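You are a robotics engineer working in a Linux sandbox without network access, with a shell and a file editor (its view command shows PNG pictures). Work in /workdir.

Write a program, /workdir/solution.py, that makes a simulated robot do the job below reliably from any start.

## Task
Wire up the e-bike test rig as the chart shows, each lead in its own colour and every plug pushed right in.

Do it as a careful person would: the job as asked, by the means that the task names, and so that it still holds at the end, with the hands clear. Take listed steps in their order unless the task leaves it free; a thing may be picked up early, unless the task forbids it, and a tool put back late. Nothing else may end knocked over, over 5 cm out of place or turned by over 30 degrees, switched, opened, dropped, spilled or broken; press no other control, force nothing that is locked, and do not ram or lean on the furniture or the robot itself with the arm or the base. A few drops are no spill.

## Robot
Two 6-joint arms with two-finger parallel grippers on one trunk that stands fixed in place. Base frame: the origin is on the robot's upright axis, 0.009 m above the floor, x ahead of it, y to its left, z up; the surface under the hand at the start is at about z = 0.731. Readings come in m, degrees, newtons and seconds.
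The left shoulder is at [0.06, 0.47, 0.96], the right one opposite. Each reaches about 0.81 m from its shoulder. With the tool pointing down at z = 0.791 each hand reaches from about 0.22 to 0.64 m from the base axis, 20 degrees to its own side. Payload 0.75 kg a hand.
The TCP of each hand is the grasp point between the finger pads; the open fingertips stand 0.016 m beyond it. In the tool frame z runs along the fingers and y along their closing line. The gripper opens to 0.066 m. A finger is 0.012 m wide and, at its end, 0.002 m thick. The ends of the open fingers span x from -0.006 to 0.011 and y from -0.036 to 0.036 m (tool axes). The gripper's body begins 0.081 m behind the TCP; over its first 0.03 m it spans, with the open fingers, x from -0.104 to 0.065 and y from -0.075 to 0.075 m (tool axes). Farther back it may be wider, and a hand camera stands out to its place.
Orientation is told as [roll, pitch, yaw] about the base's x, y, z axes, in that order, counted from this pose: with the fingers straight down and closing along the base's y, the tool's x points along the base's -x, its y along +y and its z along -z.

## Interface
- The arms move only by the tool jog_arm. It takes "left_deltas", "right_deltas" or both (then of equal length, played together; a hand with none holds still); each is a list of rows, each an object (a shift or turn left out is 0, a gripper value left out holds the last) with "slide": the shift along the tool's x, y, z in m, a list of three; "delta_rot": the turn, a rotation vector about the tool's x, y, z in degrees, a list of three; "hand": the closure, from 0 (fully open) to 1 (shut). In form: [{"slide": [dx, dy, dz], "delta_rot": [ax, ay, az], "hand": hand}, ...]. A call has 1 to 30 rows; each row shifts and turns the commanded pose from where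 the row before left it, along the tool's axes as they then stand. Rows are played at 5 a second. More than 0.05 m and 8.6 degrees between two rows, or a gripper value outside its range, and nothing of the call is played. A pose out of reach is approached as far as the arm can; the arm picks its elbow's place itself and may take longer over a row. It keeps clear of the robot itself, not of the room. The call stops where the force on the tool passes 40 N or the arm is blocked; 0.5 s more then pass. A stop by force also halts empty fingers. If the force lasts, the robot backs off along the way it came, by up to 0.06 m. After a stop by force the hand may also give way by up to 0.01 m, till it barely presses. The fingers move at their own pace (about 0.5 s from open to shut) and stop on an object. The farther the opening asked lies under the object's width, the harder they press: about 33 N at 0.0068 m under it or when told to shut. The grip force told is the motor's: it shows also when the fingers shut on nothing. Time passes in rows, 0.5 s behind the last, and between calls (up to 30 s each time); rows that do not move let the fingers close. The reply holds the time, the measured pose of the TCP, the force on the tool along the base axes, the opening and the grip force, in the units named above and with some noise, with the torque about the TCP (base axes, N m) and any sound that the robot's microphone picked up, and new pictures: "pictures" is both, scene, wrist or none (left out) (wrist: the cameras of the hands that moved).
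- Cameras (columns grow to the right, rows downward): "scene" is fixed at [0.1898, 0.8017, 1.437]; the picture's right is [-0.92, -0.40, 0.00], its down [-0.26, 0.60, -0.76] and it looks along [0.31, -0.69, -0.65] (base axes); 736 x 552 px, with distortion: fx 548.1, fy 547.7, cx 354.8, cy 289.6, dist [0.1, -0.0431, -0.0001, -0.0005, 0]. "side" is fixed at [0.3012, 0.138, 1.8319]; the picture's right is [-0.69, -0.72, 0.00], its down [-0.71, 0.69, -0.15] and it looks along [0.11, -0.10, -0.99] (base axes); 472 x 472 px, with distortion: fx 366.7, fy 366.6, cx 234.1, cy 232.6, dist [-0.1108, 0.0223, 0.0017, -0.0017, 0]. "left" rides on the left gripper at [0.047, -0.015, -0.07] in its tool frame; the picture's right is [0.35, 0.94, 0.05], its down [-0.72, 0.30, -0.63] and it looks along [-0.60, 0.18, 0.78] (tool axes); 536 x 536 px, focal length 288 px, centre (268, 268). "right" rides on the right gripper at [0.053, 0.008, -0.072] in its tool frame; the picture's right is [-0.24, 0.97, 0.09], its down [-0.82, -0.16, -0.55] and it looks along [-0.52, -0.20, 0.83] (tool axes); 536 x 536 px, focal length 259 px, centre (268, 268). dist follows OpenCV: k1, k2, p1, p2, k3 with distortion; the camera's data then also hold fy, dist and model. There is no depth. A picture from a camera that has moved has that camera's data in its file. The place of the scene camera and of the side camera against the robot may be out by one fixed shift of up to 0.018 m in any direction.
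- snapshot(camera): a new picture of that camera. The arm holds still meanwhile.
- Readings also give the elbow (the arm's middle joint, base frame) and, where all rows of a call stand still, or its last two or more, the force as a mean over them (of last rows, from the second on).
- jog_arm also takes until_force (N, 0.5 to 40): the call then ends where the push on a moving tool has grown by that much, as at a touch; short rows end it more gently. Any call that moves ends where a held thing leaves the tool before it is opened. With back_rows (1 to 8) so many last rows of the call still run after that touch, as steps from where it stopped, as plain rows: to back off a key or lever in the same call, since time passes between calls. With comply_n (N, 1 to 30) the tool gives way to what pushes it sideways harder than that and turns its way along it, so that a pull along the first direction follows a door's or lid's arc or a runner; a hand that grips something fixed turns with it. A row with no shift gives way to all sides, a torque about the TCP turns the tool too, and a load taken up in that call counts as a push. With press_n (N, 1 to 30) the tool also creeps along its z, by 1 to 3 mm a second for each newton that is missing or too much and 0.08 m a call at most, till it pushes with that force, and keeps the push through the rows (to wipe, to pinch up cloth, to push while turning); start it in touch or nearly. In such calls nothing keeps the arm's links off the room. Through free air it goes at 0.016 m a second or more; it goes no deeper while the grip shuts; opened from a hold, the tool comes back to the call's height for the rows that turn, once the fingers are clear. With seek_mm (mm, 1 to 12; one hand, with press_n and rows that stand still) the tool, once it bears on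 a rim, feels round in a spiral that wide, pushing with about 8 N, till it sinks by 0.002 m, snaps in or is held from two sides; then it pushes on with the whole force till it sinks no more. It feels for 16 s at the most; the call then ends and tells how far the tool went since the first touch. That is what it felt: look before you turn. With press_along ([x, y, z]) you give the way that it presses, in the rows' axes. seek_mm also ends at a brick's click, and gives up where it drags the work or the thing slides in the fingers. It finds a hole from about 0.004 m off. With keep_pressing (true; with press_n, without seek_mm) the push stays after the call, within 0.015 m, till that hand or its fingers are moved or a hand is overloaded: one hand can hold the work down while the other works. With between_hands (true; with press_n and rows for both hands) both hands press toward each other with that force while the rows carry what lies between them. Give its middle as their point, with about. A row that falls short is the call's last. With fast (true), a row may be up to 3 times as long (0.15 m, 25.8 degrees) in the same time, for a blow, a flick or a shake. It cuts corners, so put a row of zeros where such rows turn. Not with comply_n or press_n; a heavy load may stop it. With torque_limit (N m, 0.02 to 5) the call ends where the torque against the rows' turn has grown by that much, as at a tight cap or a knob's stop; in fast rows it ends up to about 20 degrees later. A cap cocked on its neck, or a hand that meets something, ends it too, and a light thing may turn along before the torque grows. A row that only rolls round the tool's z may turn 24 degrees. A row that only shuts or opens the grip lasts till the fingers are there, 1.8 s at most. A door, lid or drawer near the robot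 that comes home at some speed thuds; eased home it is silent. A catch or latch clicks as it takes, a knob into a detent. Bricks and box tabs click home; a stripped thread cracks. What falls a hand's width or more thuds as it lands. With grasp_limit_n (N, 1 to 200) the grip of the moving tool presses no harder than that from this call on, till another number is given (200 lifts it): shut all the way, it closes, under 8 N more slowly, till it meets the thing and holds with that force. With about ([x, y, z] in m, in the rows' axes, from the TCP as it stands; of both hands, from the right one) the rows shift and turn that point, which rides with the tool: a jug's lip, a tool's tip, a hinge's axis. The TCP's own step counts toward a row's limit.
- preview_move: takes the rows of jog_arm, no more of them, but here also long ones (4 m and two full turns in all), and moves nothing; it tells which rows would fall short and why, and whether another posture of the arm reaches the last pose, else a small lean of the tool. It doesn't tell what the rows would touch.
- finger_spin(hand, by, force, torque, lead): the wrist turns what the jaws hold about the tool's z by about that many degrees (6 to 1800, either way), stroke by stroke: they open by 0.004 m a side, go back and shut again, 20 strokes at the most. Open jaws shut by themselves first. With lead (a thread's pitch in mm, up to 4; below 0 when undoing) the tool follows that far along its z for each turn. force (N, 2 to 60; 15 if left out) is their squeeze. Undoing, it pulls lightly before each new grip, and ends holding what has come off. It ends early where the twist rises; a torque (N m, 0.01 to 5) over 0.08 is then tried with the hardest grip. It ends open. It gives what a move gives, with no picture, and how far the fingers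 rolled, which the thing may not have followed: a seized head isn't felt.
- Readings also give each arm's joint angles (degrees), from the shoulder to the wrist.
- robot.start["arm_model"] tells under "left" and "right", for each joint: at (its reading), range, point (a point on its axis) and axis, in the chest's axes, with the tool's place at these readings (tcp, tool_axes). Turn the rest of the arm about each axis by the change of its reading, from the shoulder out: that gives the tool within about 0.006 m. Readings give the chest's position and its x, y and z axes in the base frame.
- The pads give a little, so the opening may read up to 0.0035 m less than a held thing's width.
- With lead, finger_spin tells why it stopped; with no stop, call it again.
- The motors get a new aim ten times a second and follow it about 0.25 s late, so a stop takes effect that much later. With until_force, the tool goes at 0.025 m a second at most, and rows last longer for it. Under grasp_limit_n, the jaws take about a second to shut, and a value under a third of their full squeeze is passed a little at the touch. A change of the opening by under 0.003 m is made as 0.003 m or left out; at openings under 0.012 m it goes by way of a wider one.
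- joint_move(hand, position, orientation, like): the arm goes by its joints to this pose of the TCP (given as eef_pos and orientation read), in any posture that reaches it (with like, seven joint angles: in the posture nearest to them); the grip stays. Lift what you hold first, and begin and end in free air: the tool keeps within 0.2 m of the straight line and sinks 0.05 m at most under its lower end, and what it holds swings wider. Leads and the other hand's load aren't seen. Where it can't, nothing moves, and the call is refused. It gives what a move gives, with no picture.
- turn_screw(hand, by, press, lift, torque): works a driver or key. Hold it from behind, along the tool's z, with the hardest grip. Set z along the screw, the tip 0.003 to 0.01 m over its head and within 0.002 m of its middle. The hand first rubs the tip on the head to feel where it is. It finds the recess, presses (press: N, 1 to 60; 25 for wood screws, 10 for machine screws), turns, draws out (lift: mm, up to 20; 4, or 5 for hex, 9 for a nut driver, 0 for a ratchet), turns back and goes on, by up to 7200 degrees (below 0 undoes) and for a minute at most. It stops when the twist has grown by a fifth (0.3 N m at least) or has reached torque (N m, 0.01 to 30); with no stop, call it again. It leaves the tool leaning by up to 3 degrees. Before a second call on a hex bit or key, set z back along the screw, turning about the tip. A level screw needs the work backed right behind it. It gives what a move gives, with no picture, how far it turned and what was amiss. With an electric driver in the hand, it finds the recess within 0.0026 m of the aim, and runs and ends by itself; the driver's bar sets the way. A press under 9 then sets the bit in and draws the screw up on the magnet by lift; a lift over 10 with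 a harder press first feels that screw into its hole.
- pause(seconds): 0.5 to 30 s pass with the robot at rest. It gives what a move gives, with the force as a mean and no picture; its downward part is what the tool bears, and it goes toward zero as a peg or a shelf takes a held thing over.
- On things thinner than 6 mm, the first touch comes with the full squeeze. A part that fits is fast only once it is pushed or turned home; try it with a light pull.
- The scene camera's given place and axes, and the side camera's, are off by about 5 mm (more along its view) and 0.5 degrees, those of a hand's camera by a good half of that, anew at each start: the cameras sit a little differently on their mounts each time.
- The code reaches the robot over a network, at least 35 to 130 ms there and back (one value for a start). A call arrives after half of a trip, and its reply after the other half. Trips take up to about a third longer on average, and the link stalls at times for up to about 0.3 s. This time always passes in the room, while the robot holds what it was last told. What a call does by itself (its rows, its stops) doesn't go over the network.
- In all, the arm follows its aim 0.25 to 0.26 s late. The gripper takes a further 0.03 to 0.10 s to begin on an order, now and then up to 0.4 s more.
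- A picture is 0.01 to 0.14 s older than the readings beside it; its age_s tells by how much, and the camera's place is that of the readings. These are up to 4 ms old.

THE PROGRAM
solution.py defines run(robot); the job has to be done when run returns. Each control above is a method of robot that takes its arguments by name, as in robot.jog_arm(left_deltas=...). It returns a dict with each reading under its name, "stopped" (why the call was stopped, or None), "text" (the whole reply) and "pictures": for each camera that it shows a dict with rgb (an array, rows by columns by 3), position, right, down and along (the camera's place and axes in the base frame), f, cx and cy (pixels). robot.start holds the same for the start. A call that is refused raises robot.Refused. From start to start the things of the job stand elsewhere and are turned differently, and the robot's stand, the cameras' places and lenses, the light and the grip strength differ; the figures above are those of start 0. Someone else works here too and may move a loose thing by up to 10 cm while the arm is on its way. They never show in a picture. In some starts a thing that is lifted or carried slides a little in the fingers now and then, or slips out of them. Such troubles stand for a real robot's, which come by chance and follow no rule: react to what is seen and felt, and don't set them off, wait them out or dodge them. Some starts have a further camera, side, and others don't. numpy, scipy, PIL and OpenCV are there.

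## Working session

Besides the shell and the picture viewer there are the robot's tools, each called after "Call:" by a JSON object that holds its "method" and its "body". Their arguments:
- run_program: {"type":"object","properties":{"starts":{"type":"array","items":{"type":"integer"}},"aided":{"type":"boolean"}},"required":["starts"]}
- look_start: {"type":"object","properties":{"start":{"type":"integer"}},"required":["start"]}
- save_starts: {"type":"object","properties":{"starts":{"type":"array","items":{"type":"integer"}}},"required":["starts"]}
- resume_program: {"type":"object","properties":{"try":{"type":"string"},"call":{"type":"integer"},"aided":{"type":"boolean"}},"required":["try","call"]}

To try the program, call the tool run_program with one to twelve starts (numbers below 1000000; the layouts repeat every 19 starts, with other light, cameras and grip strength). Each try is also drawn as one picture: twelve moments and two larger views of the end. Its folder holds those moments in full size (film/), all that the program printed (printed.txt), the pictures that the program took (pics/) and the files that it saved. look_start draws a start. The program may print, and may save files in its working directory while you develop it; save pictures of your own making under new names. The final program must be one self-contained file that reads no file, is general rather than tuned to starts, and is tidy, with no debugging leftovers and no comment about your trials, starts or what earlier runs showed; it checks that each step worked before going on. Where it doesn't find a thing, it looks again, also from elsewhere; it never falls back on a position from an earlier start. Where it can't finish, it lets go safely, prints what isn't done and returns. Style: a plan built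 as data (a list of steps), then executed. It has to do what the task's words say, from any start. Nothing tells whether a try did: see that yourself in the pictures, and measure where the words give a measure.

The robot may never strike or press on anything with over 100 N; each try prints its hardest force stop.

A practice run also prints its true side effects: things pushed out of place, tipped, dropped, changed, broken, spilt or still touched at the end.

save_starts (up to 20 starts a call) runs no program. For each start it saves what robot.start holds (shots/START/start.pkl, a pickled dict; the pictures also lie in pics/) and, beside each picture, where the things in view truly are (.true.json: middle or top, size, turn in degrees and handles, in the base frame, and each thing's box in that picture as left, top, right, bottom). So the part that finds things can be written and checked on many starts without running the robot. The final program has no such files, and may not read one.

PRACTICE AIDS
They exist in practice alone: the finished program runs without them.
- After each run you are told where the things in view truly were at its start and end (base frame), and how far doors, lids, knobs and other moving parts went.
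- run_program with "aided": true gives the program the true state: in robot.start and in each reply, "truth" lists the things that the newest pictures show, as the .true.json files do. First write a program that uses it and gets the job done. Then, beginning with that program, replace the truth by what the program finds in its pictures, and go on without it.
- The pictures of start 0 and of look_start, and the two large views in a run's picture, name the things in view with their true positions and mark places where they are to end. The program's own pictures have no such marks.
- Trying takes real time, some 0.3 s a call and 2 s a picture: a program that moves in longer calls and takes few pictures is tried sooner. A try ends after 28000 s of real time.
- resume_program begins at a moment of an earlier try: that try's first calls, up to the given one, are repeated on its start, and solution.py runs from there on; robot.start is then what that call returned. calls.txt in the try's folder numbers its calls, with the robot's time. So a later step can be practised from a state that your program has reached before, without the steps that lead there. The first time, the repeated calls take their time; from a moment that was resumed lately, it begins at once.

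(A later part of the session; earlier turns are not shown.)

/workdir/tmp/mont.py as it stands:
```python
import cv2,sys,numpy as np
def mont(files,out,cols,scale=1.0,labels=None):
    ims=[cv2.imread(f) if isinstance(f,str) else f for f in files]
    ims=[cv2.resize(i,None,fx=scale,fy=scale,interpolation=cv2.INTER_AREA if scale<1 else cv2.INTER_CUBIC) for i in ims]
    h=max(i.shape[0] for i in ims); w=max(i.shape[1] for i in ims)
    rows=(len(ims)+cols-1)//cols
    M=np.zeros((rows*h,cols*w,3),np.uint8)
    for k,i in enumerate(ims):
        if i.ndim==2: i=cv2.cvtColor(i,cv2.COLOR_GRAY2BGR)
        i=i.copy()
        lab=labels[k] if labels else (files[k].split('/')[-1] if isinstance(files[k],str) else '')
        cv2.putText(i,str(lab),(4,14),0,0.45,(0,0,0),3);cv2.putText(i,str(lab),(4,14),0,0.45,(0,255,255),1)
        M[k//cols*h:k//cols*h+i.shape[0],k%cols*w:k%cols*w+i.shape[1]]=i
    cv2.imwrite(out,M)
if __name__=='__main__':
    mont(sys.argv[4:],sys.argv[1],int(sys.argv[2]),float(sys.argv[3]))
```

View /workdir/tmp/m.jpg

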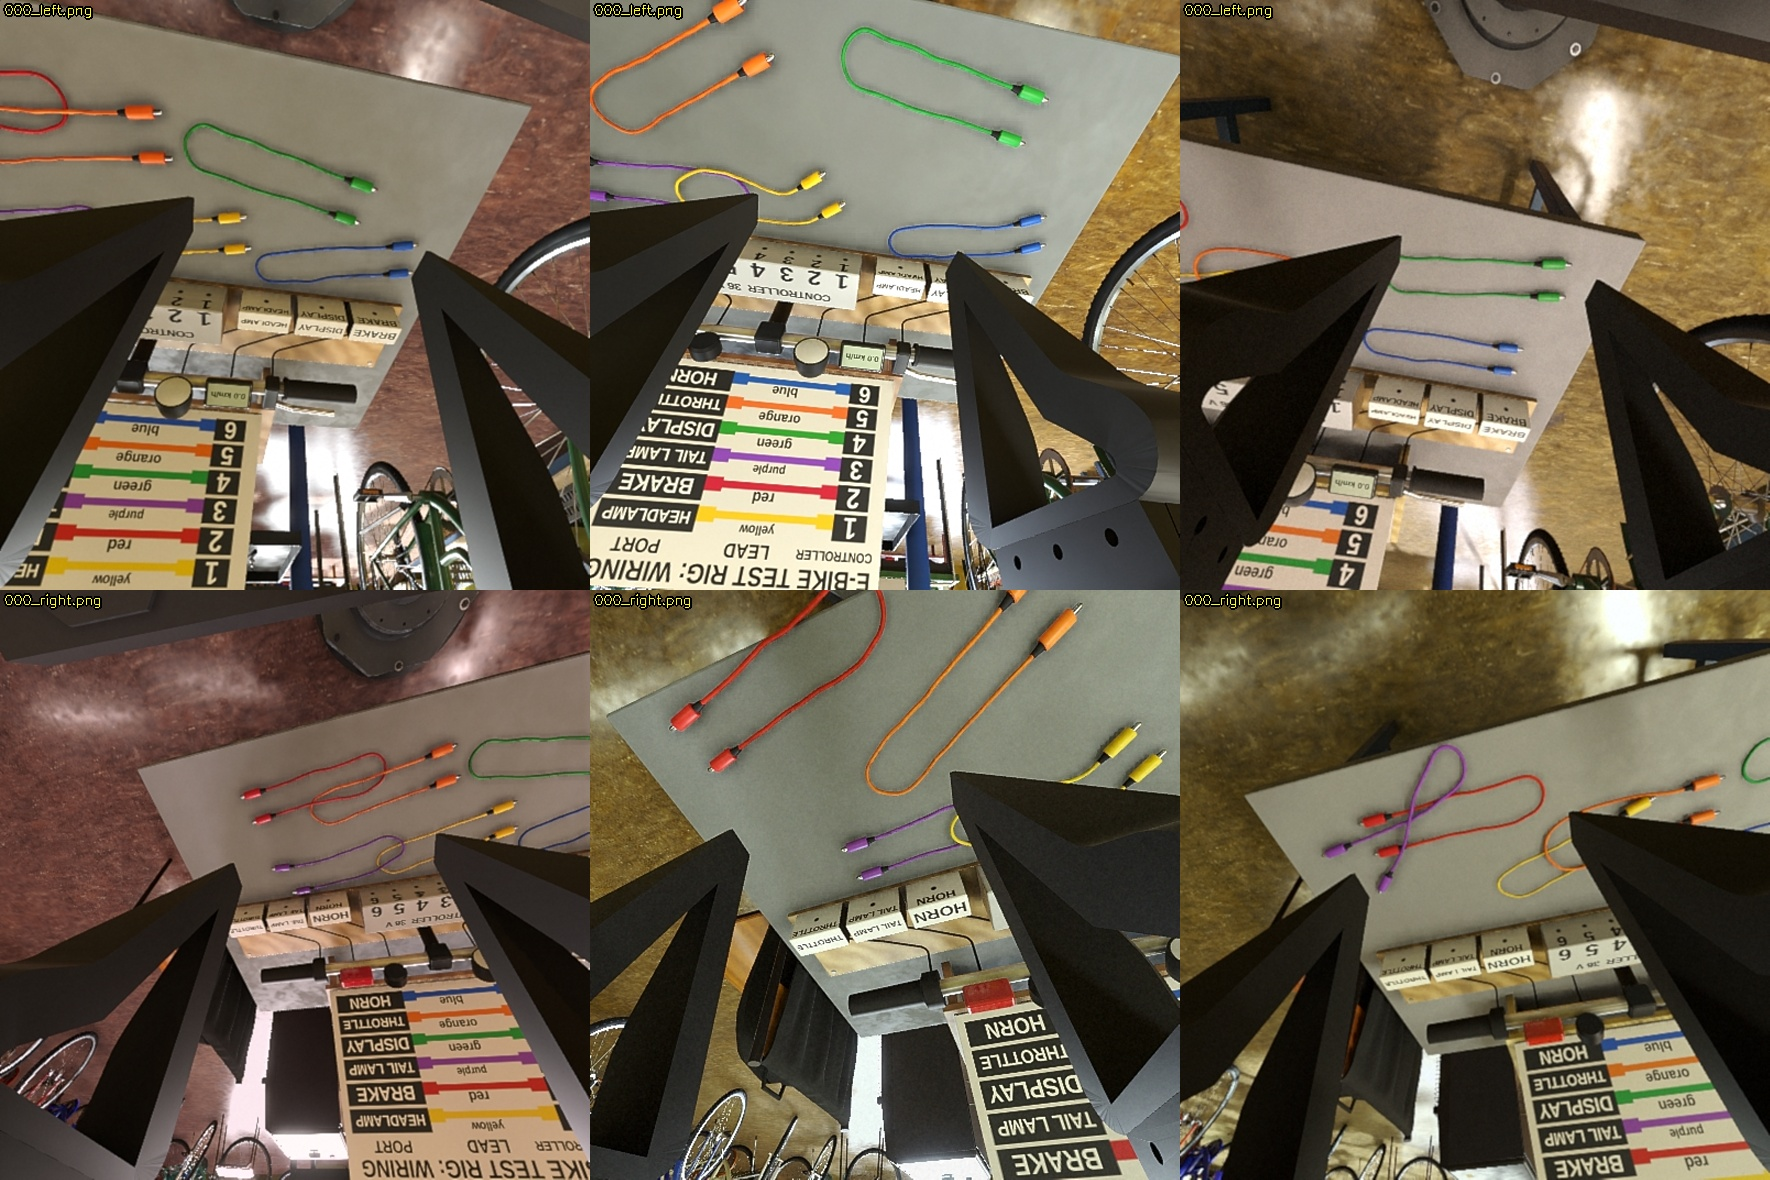

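```bash
cd /workdir; cat > tmp/lib.py <<'E'
import pickle,json,numpy as np,cv2,sys
from scipy.spatial.transform import Rotation as Rot
sys.path.insert(0,'/workdir/tmp')
from mont import mont
np.set_printoptions(precision=4,suppress=True,linewidth=200)
def start(s): return pickle.load(open(f'/workdir/shots/{s}/start.pkl','rb'))
def truth(s): return json.load(open(f'/workdir/shots/{s}/pics/000_scene.true.json'))['things']
def proj(c,P):
    R=np.array([c['right'],c['down'],c['along']]);q=(np.asarray(P)-c['position'])@R.T
    z=np.maximum(q[...,2],1e-6)
    x=q[...,0]/z;y=q[...,1]/z
    if 'dist' in c:
        k1,k2,p1,p2,k3=c['dist'];r=np.minimum(x*x+y*y,2);g=1+k1*r+k2*r*r
        x,y=x*g+2*p1*x*y+p2*(r+2*x*x),y*g+p1*(r+2*y*y)+2*p2*x*y
    return np.stack([c['cx']+c['f']*x,c['cy']+c.get('fy',c['f'])*y],-1)
def top(c,z,x0=0.15,x1=0.95,y0=-0.7,y1=0.7,res=0.001):
    X,Y=np.meshgrid(np.arange(x1,x0,-res),np.arange(y1,y0,-res),indexing='ij')
    uv=proj(c,np.stack([X,Y,X*0+z],-1)).astype(np.float32)
    return cv2.remap(c['rgb'][...,::-1],uv[...,0],uv[...,1],cv2.INTER_CUBIC)
E
python3 - <<'E'
import sys;sys.path.insert(0,'tmp')
from lib import *
ims=[]
for s,z in((0,0.731+0.05),(8,0.734+0.05),(16,0.75+0.05),(13,0.75+.05)):
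    im=top(start(s)['pictures']['scene'],z,res=0.0014)
    for x in np.arange(0.2,0.95,0.1):
        v=int((0.95-x)/0.0014);cv2.line(im,(0,v),(2000,v),(255,255,0),1);cv2.putText(im,f'{x:.1f}',(30,v),0,0.4,(255,255,255))
    for y in np.arange(-0.6,0.7,0.1):
        u=int((0.7-y)/0.0014);cv2.line(im,(u,0),(u,2000),(255,255,0),1);cv2.putText(im,f'{y:.1f}',(u,30),0,0.4,(255,255,255))
    ims.append(im)
mont(ims,'tmp/m.jpg',2,1,labels=[0,8,16,13])
E
```

```text
(no output)
```

View /workdir/tmp/m.jpg

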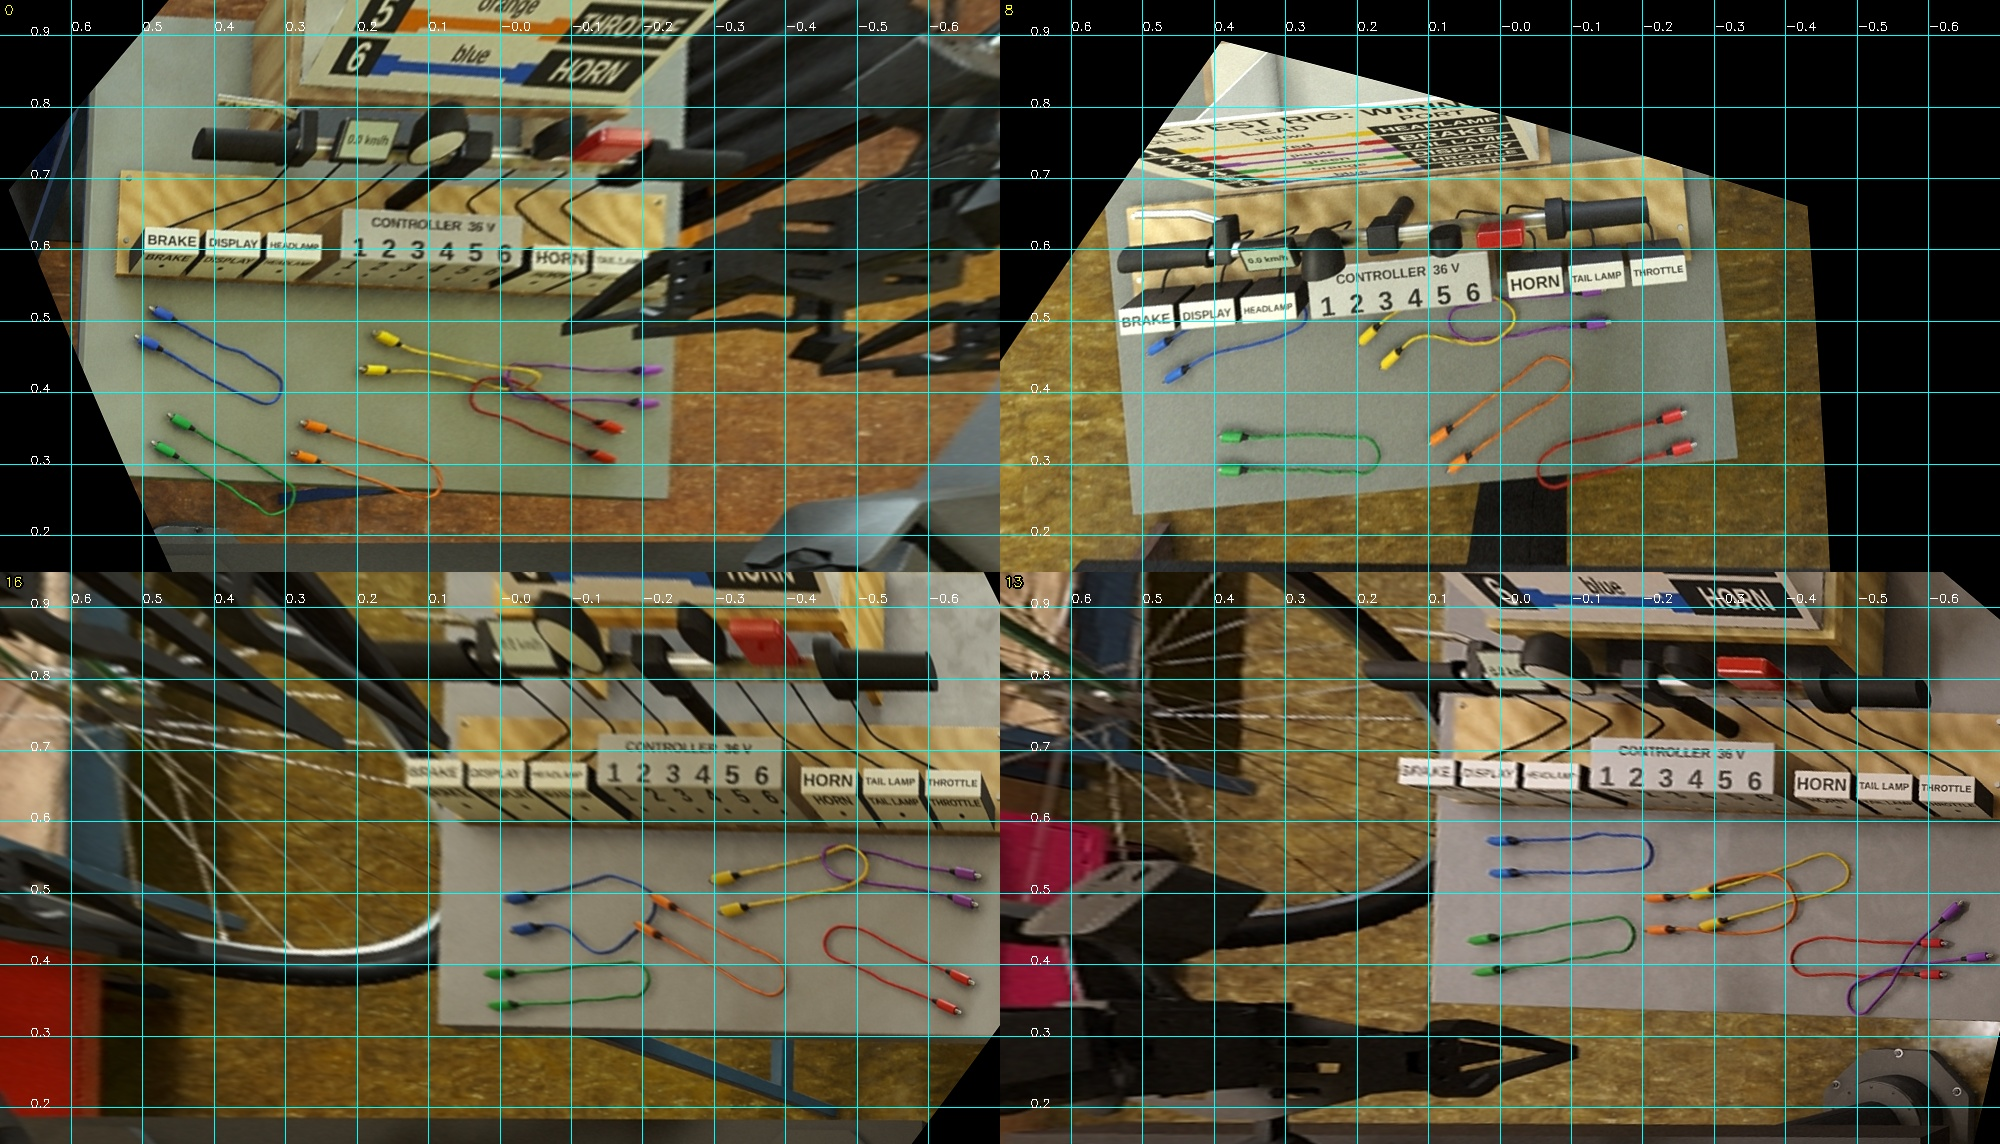

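```bash
cd /workdir; cat > tmp/base0.py <<'E'
import numpy as np, pickle, time
from scipy.spatial.transform import Rotation as Rot
np.set_printoptions(precision=4,suppress=True,linewidth=200)
R0=np.diag([-1.,1,-1])
def ori(r,p,y): return Rot.from_euler('xyz',[r,p,y],degrees=True).as_matrix()@R0
def att(yaw,tilt,roll=0): return Rot.from_euler('ZXY',[yaw,roll,-tilt],degrees=True).as_matrix()@R0
LOG=[]
class Arm:
    def __init__(s,robot,h):
        s.robot=robot;s.h=h;s.take(robot.start);s.cp=s.p.copy();s.cR=s.R.copy()
    def take(s,r):
        s.r=r;s.p=np.array(r[s.h+'_eef_pos']);s.R=ori(*r[s.h+'_orientation'])
    def go(s,p,R,pics=False,step=0.04,hold=0,hand=None,**kw):
        p=np.array(p,float);rv=Rot.from_matrix(s.cR.T@R).as_rotvec()
        n=max(1,int(np.ceil(np.linalg.norm(p-s.cp)/step)),int(np.ceil(np.degrees(np.linalg.norm(rv))/7)))
        rows=[];Rc=s.cR
        for i in range(n):
            rows.append({'slide':(Rc.T@(p-s.cp)/n).tolist(),'delta_rot':np.degrees(rv/n).tolist()})
            if hand is not None: rows[-1]['hand']=hand
            Rc=Rc@Rot.from_rotvec(rv/n).as_matrix()
        rows+=[{'slide':[0,0,0]}]*hold
        if pics: kw['pictures']='wrist'
        r=s.robot.jog_arm(**{s.h+'_deltas':rows},**kw)
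        s.cp=p;s.cR=R;s.take(r)
        print(s.h,'t',r['time'],'cmd',p,'err mm',np.round((s.p-p)*1e3,1),'deg',np.round(np.degrees(Rot.from_matrix(s.R@R.T).as_rotvec()),1),'F',r[s.h+'_contact_force'],'w',r[s.h+'_width'],r[s.h+'_finger_force'],r['stopped'])
        LOG.append((s.h,p,R,r))
        return r
def save(): pickle.dump(LOG,open('log.pkl','wb'))
E
cat tmp/base0.py > solution.py; cat >> solution.py <<'E'
def run(robot):
    print([a for a in dir(robot) if not a.startswith('_')])
    L=Arm(robot,'left');R=Arm(robot,'right')
    r=R.go([0.3,-0.35,1.0],att(0,0),True);print(r['text']);print(list(r.keys()))
    L.go([0.42,0.4,0.95],att(0,0),True)
    L.go([0.42,0.2,0.95],att(0,0),True)
    L.go([0.42,0.05,0.95],att(0,10),True)
    for y in (0.02,0.1,0.18,0.26,0.34,0.42):
        L.go([0.49,y,0.83],att(0,20),True)
    for y in (0.42,0.34,0.26,0.18,0.1,0.02):
        L.go([0.50,y,0.79],att(0,30),True)
    L.go([0.42,0.1,0.9],att(0,40),True)
    L.go([0.5,0.1,1.0],att(0,35),True)
    r=L.go([0.3,0.4,1.0],att(0,0),True)
    R.go([0.42,-0.2,0.95],att(0,0),True)
    R.go([0.42,0.0,0.95],att(0,10),True)
    for y in (0.02,-0.06,-0.14,-0.22):
        R.go([0.48,y,0.83],att(0,20,10),True)
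    for y in (-0.22,-0.14,-0.06,0.02):
        R.go([0.49,y,0.79],att(0,30,10),True)
    R.go([0.42,0.0,0.9],att(0,40),True)
    R.go([0.3,-0.35,1.0],att(0,0),True)
    r=robot.snapshot(camera='scene');print(r['text'],list(r.keys()))
    LOG.append(('scene',None,None,r))
    r=robot.preview_move(left_deltas=[{'slide':[-0.5,0,0]}]);print(r)
    save()
E
```

```text
(no output)
```

Call:
{"method": "run_program", "body": {"starts": [0], "aided": true}}

```text
start 0: the program ran to its end; ended at 42 s after 33 calls; force stops 0; side effects: none; picture: runs/002_start0/film.png
truly, at the start (base frame, m): yellow lead middle [0.431, -0.004, 0.747]; yellow plug middle [0.436, 0.122, 0.737], turned -4.0 degrees; yellow plug middle [0.484, 0.103, 0.737], turned -26.0 degrees; red lead middle [0.376, -0.114, 0.736]; red plug middle [0.305, -0.22, 0.737], turned 156.0 degrees; red plug middle [0.35, -0.232, 0.737], turned 158.0 degrees; purple lead middle [0.417, -0.165, 0.736]; purple plug middle [0.385, -0.285, 0.737], turned 173.0 degrees; purple plug middle [0.435, -0.29, 0.737], turned -1.0 degrees; green lead middle [0.279, 0.319, 0.731]; green plug middle [0.318, 0.438, 0.737], turned -30.0 degrees; green plug middle [0.359, 0.414, 0.737], turned -30.0 degrees; orange lead middle [0.291, 0.103, 0.734]; orange plug middle [0.306, 0.227, 0.737], turned -18.0 degrees; orange plug middle [0.352, 0.212, 0.737], turned -14.0 degrees; blue lead middle [0.443, 0.342, 0.734]
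truly, at the end (base frame, m): yellow lead middle [0.431, -0.004, 0.747]; yellow plug middle [0.436, 0.122, 0.737], turned -4.0 degrees; yellow plug middle [0.484, 0.103, 0.737], turned -26.0 degrees; red lead middle [0.376, -0.114, 0.736]; red plug middle [0.305, -0.22, 0.737], turned 156.0 degrees; red plug middle [0.35, -0.232, 0.737], turned 158.0 degrees; purple lead middle [0.417, -0.165, 0.736]; purple plug middle [0.385, -0.285, 0.737], turned 173.0 degrees; purple plug middle [0.435, -0.29, 0.737], turned -1.0 degrees; green lead middle [0.279, 0.319, 0.731]; green plug middle [0.318, 0.438, 0.737], turned -30.0 degrees; green plug middle [0.359, 0.414, 0.737], turned -30.0 degrees; orange lead middle [0.291, 0.103, 0.734]; orange plug middle [0.306, 0.227, 0.737], turned -18.0 degrees; orange plug middle [0.352, 0.212, 0.737], turned -14.0 degrees; blue lead middle [0.443, 0.342, 0.734]
e': [0.431, -0.004, 0.747], 'corners': [[0.406, -0.09, 0.751], [0.407, -0.09, 0.756], [0.474, 0.084, 0.737], [0.435, 0.1, 0.737]], 'top_z': 0.779}, {'name': 'yellow plug', 'centre': [0.436, 0.122, 0.737], 'size': [0.013, 0.012, 0.048], 'yaw': -4.0, 'tilt': 90, 'foot_top_z': [0.731, 0.743]}, {'name': 'yellow plug', 'centre': [0.484, 0.103, 0.737], 'size': [0.013, 0.012, 0.048], 'yaw': -26.0, 'tilt': 90, 'foot_top_z': [0.731, 0.743]}, {'name': 'red lead', 'centre': [0.376, -0.114, 0.736], 'corners': [[0.314, -0.2, 0.737], [0.359, -0.212, 0.737], [0.421, -0.042, 0.737], [0.389, -0.029, 0.734]], 'top_z': 0.738}, {'name': 'red plug', 'centre': [0.305, -0.22, 0.737], 'size': [0.013, 0.012, 0.048], 'yaw': 156.0, 'tilt': 90, 'foot_top_z': [0.73, 0.745]}, {'name': 'red plug', 'centre': [0.35, -0.232, 0.737], 'size': [0.013, 0.012, 0.048], 'yaw': 158.0, 'tilt': 90, 'foot_top_z': [0.73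, 0.745]}, {'name': 'purple lead', 'centre': [0.417, -0.165, 0.736], 'corners': [[0.405, -0.081, 0.741], [0.388, -0.264, 0.737], [0.435, -0.268, 0.737], [0.441, -0.081, 0.74]], 'top_z': 0.742}, {'name': 'purple plug', 'centre': [0.385, -0.285, 0.737], 'size': [0.013, 0.012, 0.048], 'yaw': 173.0, 'tilt': 90, 'foot_top_z': [0.731, 0.744]}, {'name': 'purple plug', 'centre': [0.435, -0.29, 0.737], 'size': [0.013, 0.012, 0.048], 'yaw': -1.0, 'tilt': 90, 'foot_top_z': [0.731, 0.744]}, {'name': 'green lead', 'centre': [0.279, 0.319, 0.731], 'corners': [[0.222, 0.255, 0.718], [0.252, 0.237, 0.729], [0.348, 0.395, 0.737], [0.307, 0.419, 0.737]], 'top_z': 0.737}, {'name': 'green plug', 'centre': [0.318, 0.438, 0.737], 'size': [0.013, 0.012, 0.048], 'yaw': -30.0, 'tilt': 90, 'foot_top_z': [0.729, 0.745]}, {'name': 'green plug', 'centre': [0.359, 0.414, 0.737], 'size': [0.013, 0.012, 0.048], 'yaw': -30.0, 'tilt': 90, 'foot_top_z': [0.729, 0.745]}, {'name': 'orange lead', 'centre': [0.291, 0.103, 0.734], 'corners': [[0.248, 0.028, 0.733], [0.289, 0.024, 0.733], [0.345, 0.192, 0.737], [0.299, 0.206, 0.737]], 'top_z': 0.738}, {'name': 'orange plug', 'centre': [0.306, 0.227, 0.737], 'size': [0.013, 0.012, 0.048], 'yaw': -18.0, 'tilt': 90, 'foot_top_z': [0.731, 0.744]}, {'name': 'orange plug', 'centre': [0.352, 0.212, 0.737], 'size': [0.013, 0.012, 0.048], 'yaw': -14.0, 'tilt': 90, 'foot_top_z': [0.731, 0.744]}, {'name': 'blue lead', 'centre': [0.443, 0.342, 0.734], 'corners': [[0.389, 0.275, 0.733], [0.421, 0.259, 0.733], [0.511, 0.421, 0.737], [0.468, 0.442, 0.737]], 'top_z': 0.738}], 'pictures': {}}
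```

```bash
cd /workdir; ls runs/002_start0 runs/002_start0/pics | head -90 | tr '\n' ' '; cut -c1-420 runs/002_start0/printed.txt; head -5 runs/002_start0/calls.txt | cut -c1-300
```

```text
runs/002_start0: calls.txt film film.png log.pkl pics printed.txt solution.py  runs/002_start0/pics: 000_left.json 000_left.png 000_right.json 000_right.png 000_scene.json 000_scene.png 000_side.json 000_side.png 001_right.json 001_right.png 002_left.json 002_left.png 003_left.json 003_left.png 005_left.json 005_left.png 006_left.json 006_left.png 007_left.json 007_left.png 008_left.json 008_left.png 009_left.json 009_left.png 011_left.json 011_left.png 012_left.json 012_left.png 013_left.json 013_left.png 014_left.json 014_left.png 015_left.json 015_left.png 017_left.json 017_left.png 018_left.json 018_left.png 019_left.json 019_left.png 020_left.json 020_left.png 021_left.json 021_left.png 023_left.json 023_left.png 024_right.json 024_right.png 025_right.json 025_right.png 027_right.json 027_right.png 028_right.json 028_right.png 029_right.json 029_right.png 030_right.json 030_right.png 031_right.json 031_right.png 033_right.json 033_right.png 034_right.json 034_right.png 035_right.json 035_right.png 036_right.json 036_right.png 037_right.json 037_right.png 039_scene.json 039_scene.png ['Refused', 'start']
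right t 2.0 cmd [ 0.3  -0.35  1.  ] err mm [3.3 3.2 1.6] deg [0.2 0.4 0.1] F [3.0, 1.4, 0.9] w 0.0659 0.1 None
time: 2.0
left_eef_pos: [0.3626, 0.2075, 1.0462]
left_orientation: [0.7, 0.7, -0.1]
left_contact_force: [0.2, 0.1, -0.4]
left_wrist_torque: [-0.02, 0.0, 0.01]
left_width: 0.0659
left_finger_force: 0.1
left_joint angles: [40.9, 8.6, 0.0, 81.7, 0.0, 90.6, 40.8]
left_elbow: [0.138, 0.4021, 1.2479]
right_eef_pos: [0.3033, -0.3468, 1.0016]
right_orientation: [0.2, 0.4, 0.1]
right_contact_force: [3.0, 1.4, 0.9]
right_wrist_torque: [-0.05, 0.07, -0.03]
right_width: 0.0659
right_finger_force: 0.1
right_joint angles: [26.6, -14.9, 0.0, 117.2, 0.4, 77.9, 26.3]
right_elbow: [0.0431, -0.479, 1.265]
right joints allow a turn about the tool's z of: [150.0, -200.0]
chest position: [-0.0, 0.0, 0.96]
chest axes: [[1.0, 0.0, 0.0], [0.0, 1.0, 0.0], [0.0, 0.0, 1.0]]
['stopped', 'text', 'time', 'left_eef_pos', 'left_orientation', 'left_contact_force', 'left_wrist_torque', 'left_width', 'left_finger_force', 'left_joint angles', 'left_elbow', 'right_eef_pos', 'right_orientation', 'right_contact_force', 'right_wrist_torque', 'right_width', 'right_finger_force', 'right_joint angles', 'right_elbow', "right joints allow a turn about the tool's z of", 'chest position', 'chest axes', 'tr
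left t 3.8 cmd [0.42 0.4  0.95] err mm [-1.2  1.3  4.4] deg [-0.4 -0.4  0.1] F [0.4, -0.8, 2.3] w 0.0659 0.0 None
left t 5.3 cmd [0.42 0.2  0.95] err mm [-4.1  1.9  1.1] deg [-0.2  0.1 -0.1] F [-3.4, 2.4, -1.1] w 0.0659 0.1 None
left t 6.9 cmd [0.42 0.05 0.95] err mm [-1.4  1.2 -0.8] deg [ 0.2  0.2 -0.4] F [-3.9, 4.7, -2.0] w 0.0659 0.0 None
left t 8.3 cmd [0.49 0.02 0.83] err mm [-1.8  1.3  0. ] deg [ 0.7  0.7 -0.2] F [-5.2, 6.8, -0.2] w 0.0659 0.0 None
left t 9.2 cmd [0.49 0.1  0.83] err mm [  0.5   1.5 -10.9] deg [0.8 1.1 0.6] F [4.5, -4.9, -1.5] w 0.0659 0.1 None
left t 10.2 cmd [0.49 0.18 0.83] err mm [ 0.6  1.  -7.7] deg [0.6 1.  0.5] F [4.2, -3.5, -0.1] w 0.0659 0.0 None
left t 11.4 cmd [0.49 0.26 0.83] err mm [-0.2  0.3 -5.6] deg [0.3 0.9 0.2] F [4.2, -2.4, -1.4] w 0.0659 0.0 None
left t 12.6 cmd [0.49 0.34 0.83] err mm [-0.9 -0.7 -4.5] deg [-0.   0.9  0.2] F [3.7, -1.2, -2.3] w 0.0659 0.0 None
left t 13.6 cmd [0.49 0.42 0.83] err mm [-1.6 -1.6 -3.7] deg [-0.4  1.   0.1] F [4.9, -0.6, -1.7] w 0.0659 0.1 None
left t 14.6 cmd [0.5  0.42 0.79] err mm [ 3.4 -1.2  6. ] deg [-1.1 -0.5  1.1] F [0.0, -1.3, 1.7] w 0.0659 0.1 None
left t 15.6 cmd [0.5  0.34 0.79] err mm [-2.3 -0.8  3.2] deg [-0.6 -0.  -0.2] F [-3.1, 0.6, 2.7] w 0.0659 0.1 None
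left t 16.8 cmd [0.5  0.26 0.79] err mm [-3.1 -0.3  2.7] deg [-0.2 -0.1 -0.3] F [-2.7, 2.2, 1.8] w 0.0659 0.1 None
left t 18.0 cmd [0.5  0.18 0.79] err mm [-0.9  2.5  1.5] deg [-0.1 -0.2 -0.2] F [-3.7, 2.0, 1.1] w 0.0659 0.1 None
left t 18.9 cmd [0.5  0.1  0.79] err mm [-0.5  0.6  2. ] deg [ 0.1 -0.2 -0.2] F [-3.1, 3.4, 1.2] w 0.0659 0.1 None
left t 19.9 cmd [0.5  0.02 0.79] err mm [-2.1  1.   0.4] deg [ 0.3 -0.2 -0.3] F [-4.2, 4.7, 1.6] w 0.0659 0.0 None
left t 21.3 cmd [0.42 0.1  0.9 ] err mm [ 3.2 -2.8 -6.2] deg [0.5 0.5 0.2] F [3.3, -4.5, -0.7] w 0.0659 0.1 None
left t 22.7 cmd [0.5 0.1 1. ] err mm [-0.3  1.4  0.5] deg [ 0.2 -0.1 -0.1] F [-4.1, 4.5, -1.4] w 0.0659 0.1 None
left t 25.3 cmd [0.3 0.4 1. ] err mm [ 3.  -3.6 -1.2] deg [-0.4 -0.5  0.1] F [2.5, -1.5, 0.3] w 0.0659 0.0 None
right t 26.9 cmd [ 0.42 -0.2   0.95] err mm [-2.4 -0.5  0.9] deg [0.5 0.2 0.2] F [-4.3, -2.5, -0.3] w 0.0659 0.1 None
right t 28.6 cmd [0.42 0.   0.95] err mm [-0.9  0.2  1.6] deg [0.1 0.2 0.6] F [-4.7, -6.1, -2.1] w 0.0659 0.0 None
right t 30.1 cmd [0.48 0.02 0.83] err mm [0.1 0.9 4.4] deg [0.3 0.1 0.1] F [2.3, 2.2, 1.7] w 0.0659 0.1 None
right t 31.0 cmd [ 0.48 -0.06  0.83] err mm [  0.5  -2.  -12.2] deg [-0.8  1.  -0.3] F [4.3, 4.5, -2.9] w 0.0659 0.1 None
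right t 32.2 cmd [ 0.48 -0.14  0.83] err mm [-1.9 -0.4 -9. ] deg [-0.6  1.1 -0.1] F [3.9, 3.5, -1.6] w 0.0659 0.1 None
right t 33.2 cmd [ 0.48 -0.22  0.83] err mm [-1.   1.1 -6.7] deg [-0.2  1.1 -0.1] F [4.0, 3.6, -2.1] w 0.0659 0.1 None
right t 34.2 cmd [ 0.49 -0.22  0.79] err mm [2.  3.3 7.8] deg [ 0.9  0.  -0.6] F [0.5, 0.4, 1.8] w 0.0659 0.0 None
right t 35.2 cmd [ 0.49 -0.14  0.79] err mm [-3.8  0.1  3.1] deg [0.2 0.2 0.6] F [-3.2, -2.5, 1.4] w 0.0659 0.1 None
right t 36.4 cmd [ 0.49 -0.06  0.79] err mm [-1.8 -0.3  3. ] deg [0.2 0.2 0.2] F [-3.7, -3.5, 0.5] w 0.0659 0.0 None
right t 37.3 cmd [0.49 0.02 0.79] err mm [-3.   3.3  2.3] deg [-0.1  0.1  0.5] F [-3.5, -5.6, 0.9] w 0.0659 0.1 None
right t 38.8 cmd [0.42 0.   0.9 ] err mm [ -0.1   1.2 -12.6] deg [-0.7  0.7  0.4] F [3.0, 6.2, -2.2] w 0.0659 0.1 None
right t 41.4 cmd [ 0.3  -0.35  1.  ] err mm [ 2.6  1.5 -0.9] deg [ 0.5 -0.  -0.1] F [3.3, 0.8, 1.4] w 0.0659 0.0 None
taken ['stopped', 'text', 'taken', 'truth', 'pictures']
{'stopped': None, 'text': 'left hand would fall short: row 1 (row 1: the arm is stretched; short by 0.188 m and 0.0 degrees; no clear posture reaches the last pose from here)', 'left hand would fall short': 'row 1 (row 1: the arm is stretched; short by 0.188 m and 0.0 degrees; no clear posture reaches the last pose from here)', 'truth': [{'name': 'yellow lead', 'centre': [0.431, -0.004, 0.747], 'corners': [[0.406, -0
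1 2.0 s jog_arm
2 3.8 s jog_arm
3 5.3 s jog_arm
4 6.9 s jog_arm
5 8.3 s jog_arm
```

```bash
cd /workdir; python3 - <<'E'
import sys;sys.path.insert(0,'tmp')
from lib import *
L=pickle.load(open('runs/002_start0/log.pkl','rb'))
ids=[2,5,8,10,12,14,15,16,17,22,26,29]
mont([L[i][3]['pictures'][L[i][0]]['rgb'][::-1,::-1,::-1].copy() for i in ids],'tmp/m.jpg',4,0.93,labels=ids)
E
```

```text
(no output)
```

View /workdir/tmp/m.jpg

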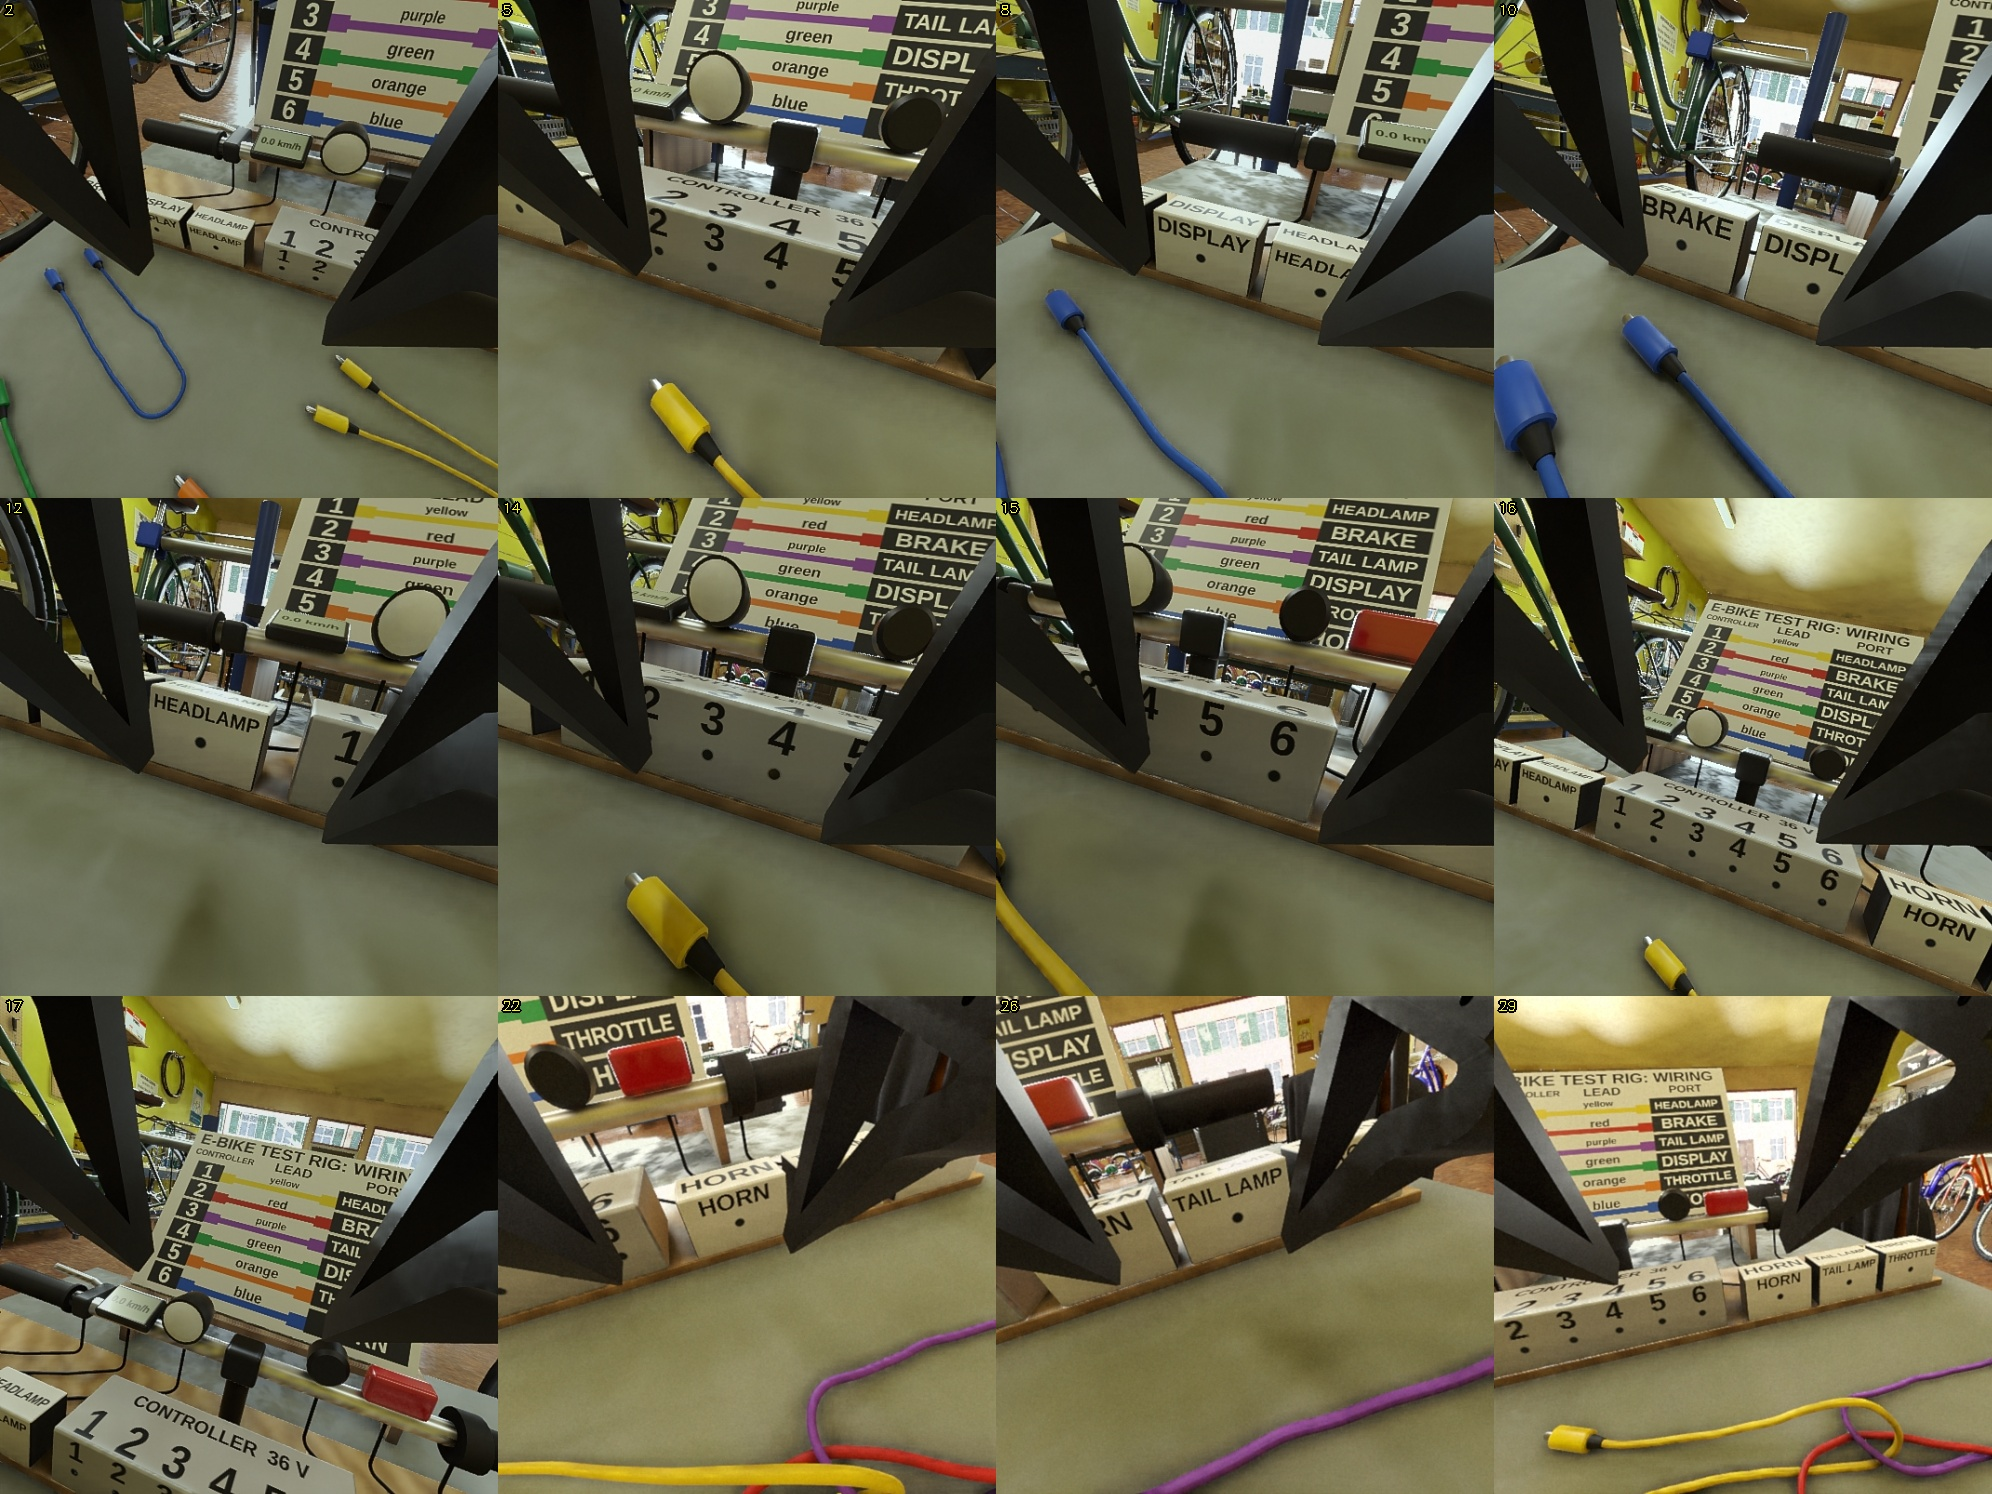

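```bash
cd /workdir; cat > tmp/ba.py <<'E'
import sys;sys.path.insert(0,'tmp')
from lib import *
from scipy.optimize import least_squares
L=pickle.load(open('runs/002_start0/log.pkl','rb'))
C={i:L[i][3]['pictures'][L[i][0]] for i in range(len(L))}
def ray(c,uv):
    d=np.array(c['right'])*(uv[0]-c['cx'])/c['f']+np.array(c['down'])*(uv[1]-c['cy'])/c['f']+c['along'];return d/np.linalg.norm(d)
def tri(obs):
    A=np.zeros((3,3));b=np.zeros(3)
    for i,(u,v) in obs:
        u=535-(u%498)/0.93;v=535-(v%498)/0.93
        d=ray(C[i],(u,v));M=np.eye(3)-np.outer(d,d);A+=M;b+=M@C[i]['position']
    return np.linalg.solve(A,b)
print('4',tri([(5,(770,284)),(14,(773,774)),(16,(1733,868))]))
print('6',tri([(15,(1273,775)),(16,(1822,901))]))
print('HEAD',tri([(2,(214,247)),(5,(519,208)),(8,(1319,292)),(12,(200,742)),(16,(1547,798))]))
print('DISP',tri([(8,(1200,257)),(10,(1813,288))]))
print('HORN',tri([(22,(739,1222)),(29,(1780,1296))]))
print('TAIL',tri([(26,(1237,1217)),(29,(1849,1282))]))
E
python3 tmp/ba.py
```

```text
4 [0.54   0.0965 0.7705]
6 [0.5766 0.015  0.7469]
HEAD [0.5504 0.2966 0.7642]
DISP [0.5637 0.3869 0.7651]
HORN [ 0.5683 -0.084   0.7603]
TAIL [ 0.5463 -0.1592  0.7731]
```

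```bash
cd /workdir; cat >> tmp/ba.py <<'E'
O=np.array([0.556,0.11,0.765]);Rr=Rot.from_euler('z',-2,degrees=True).as_matrix()
def face(c,res=0.0005):
    Z,Y=np.meshgrid(np.arange(0.04,-0.035,-res),np.arange(0.45,-0.45,-res),indexing='ij')
    P=np.stack([Z*0,Y,Z],-1)@Rr.T+O
    uv=proj(c,P).astype(np.float32)
    return cv2.remap(c['rgb'][...,::-1],uv[...,0],uv[...,1],cv2.INTER_CUBIC)
if __name__=='__main__':
    ids=[10,11,12,13,14,15,16,25,26,27,29]
    mont([face(C[i]) for i in ids],'tmp/m.jpg',1,1,labels=ids)
E
python3 tmp/ba.py >/dev/null
```

```text
(no output)
```

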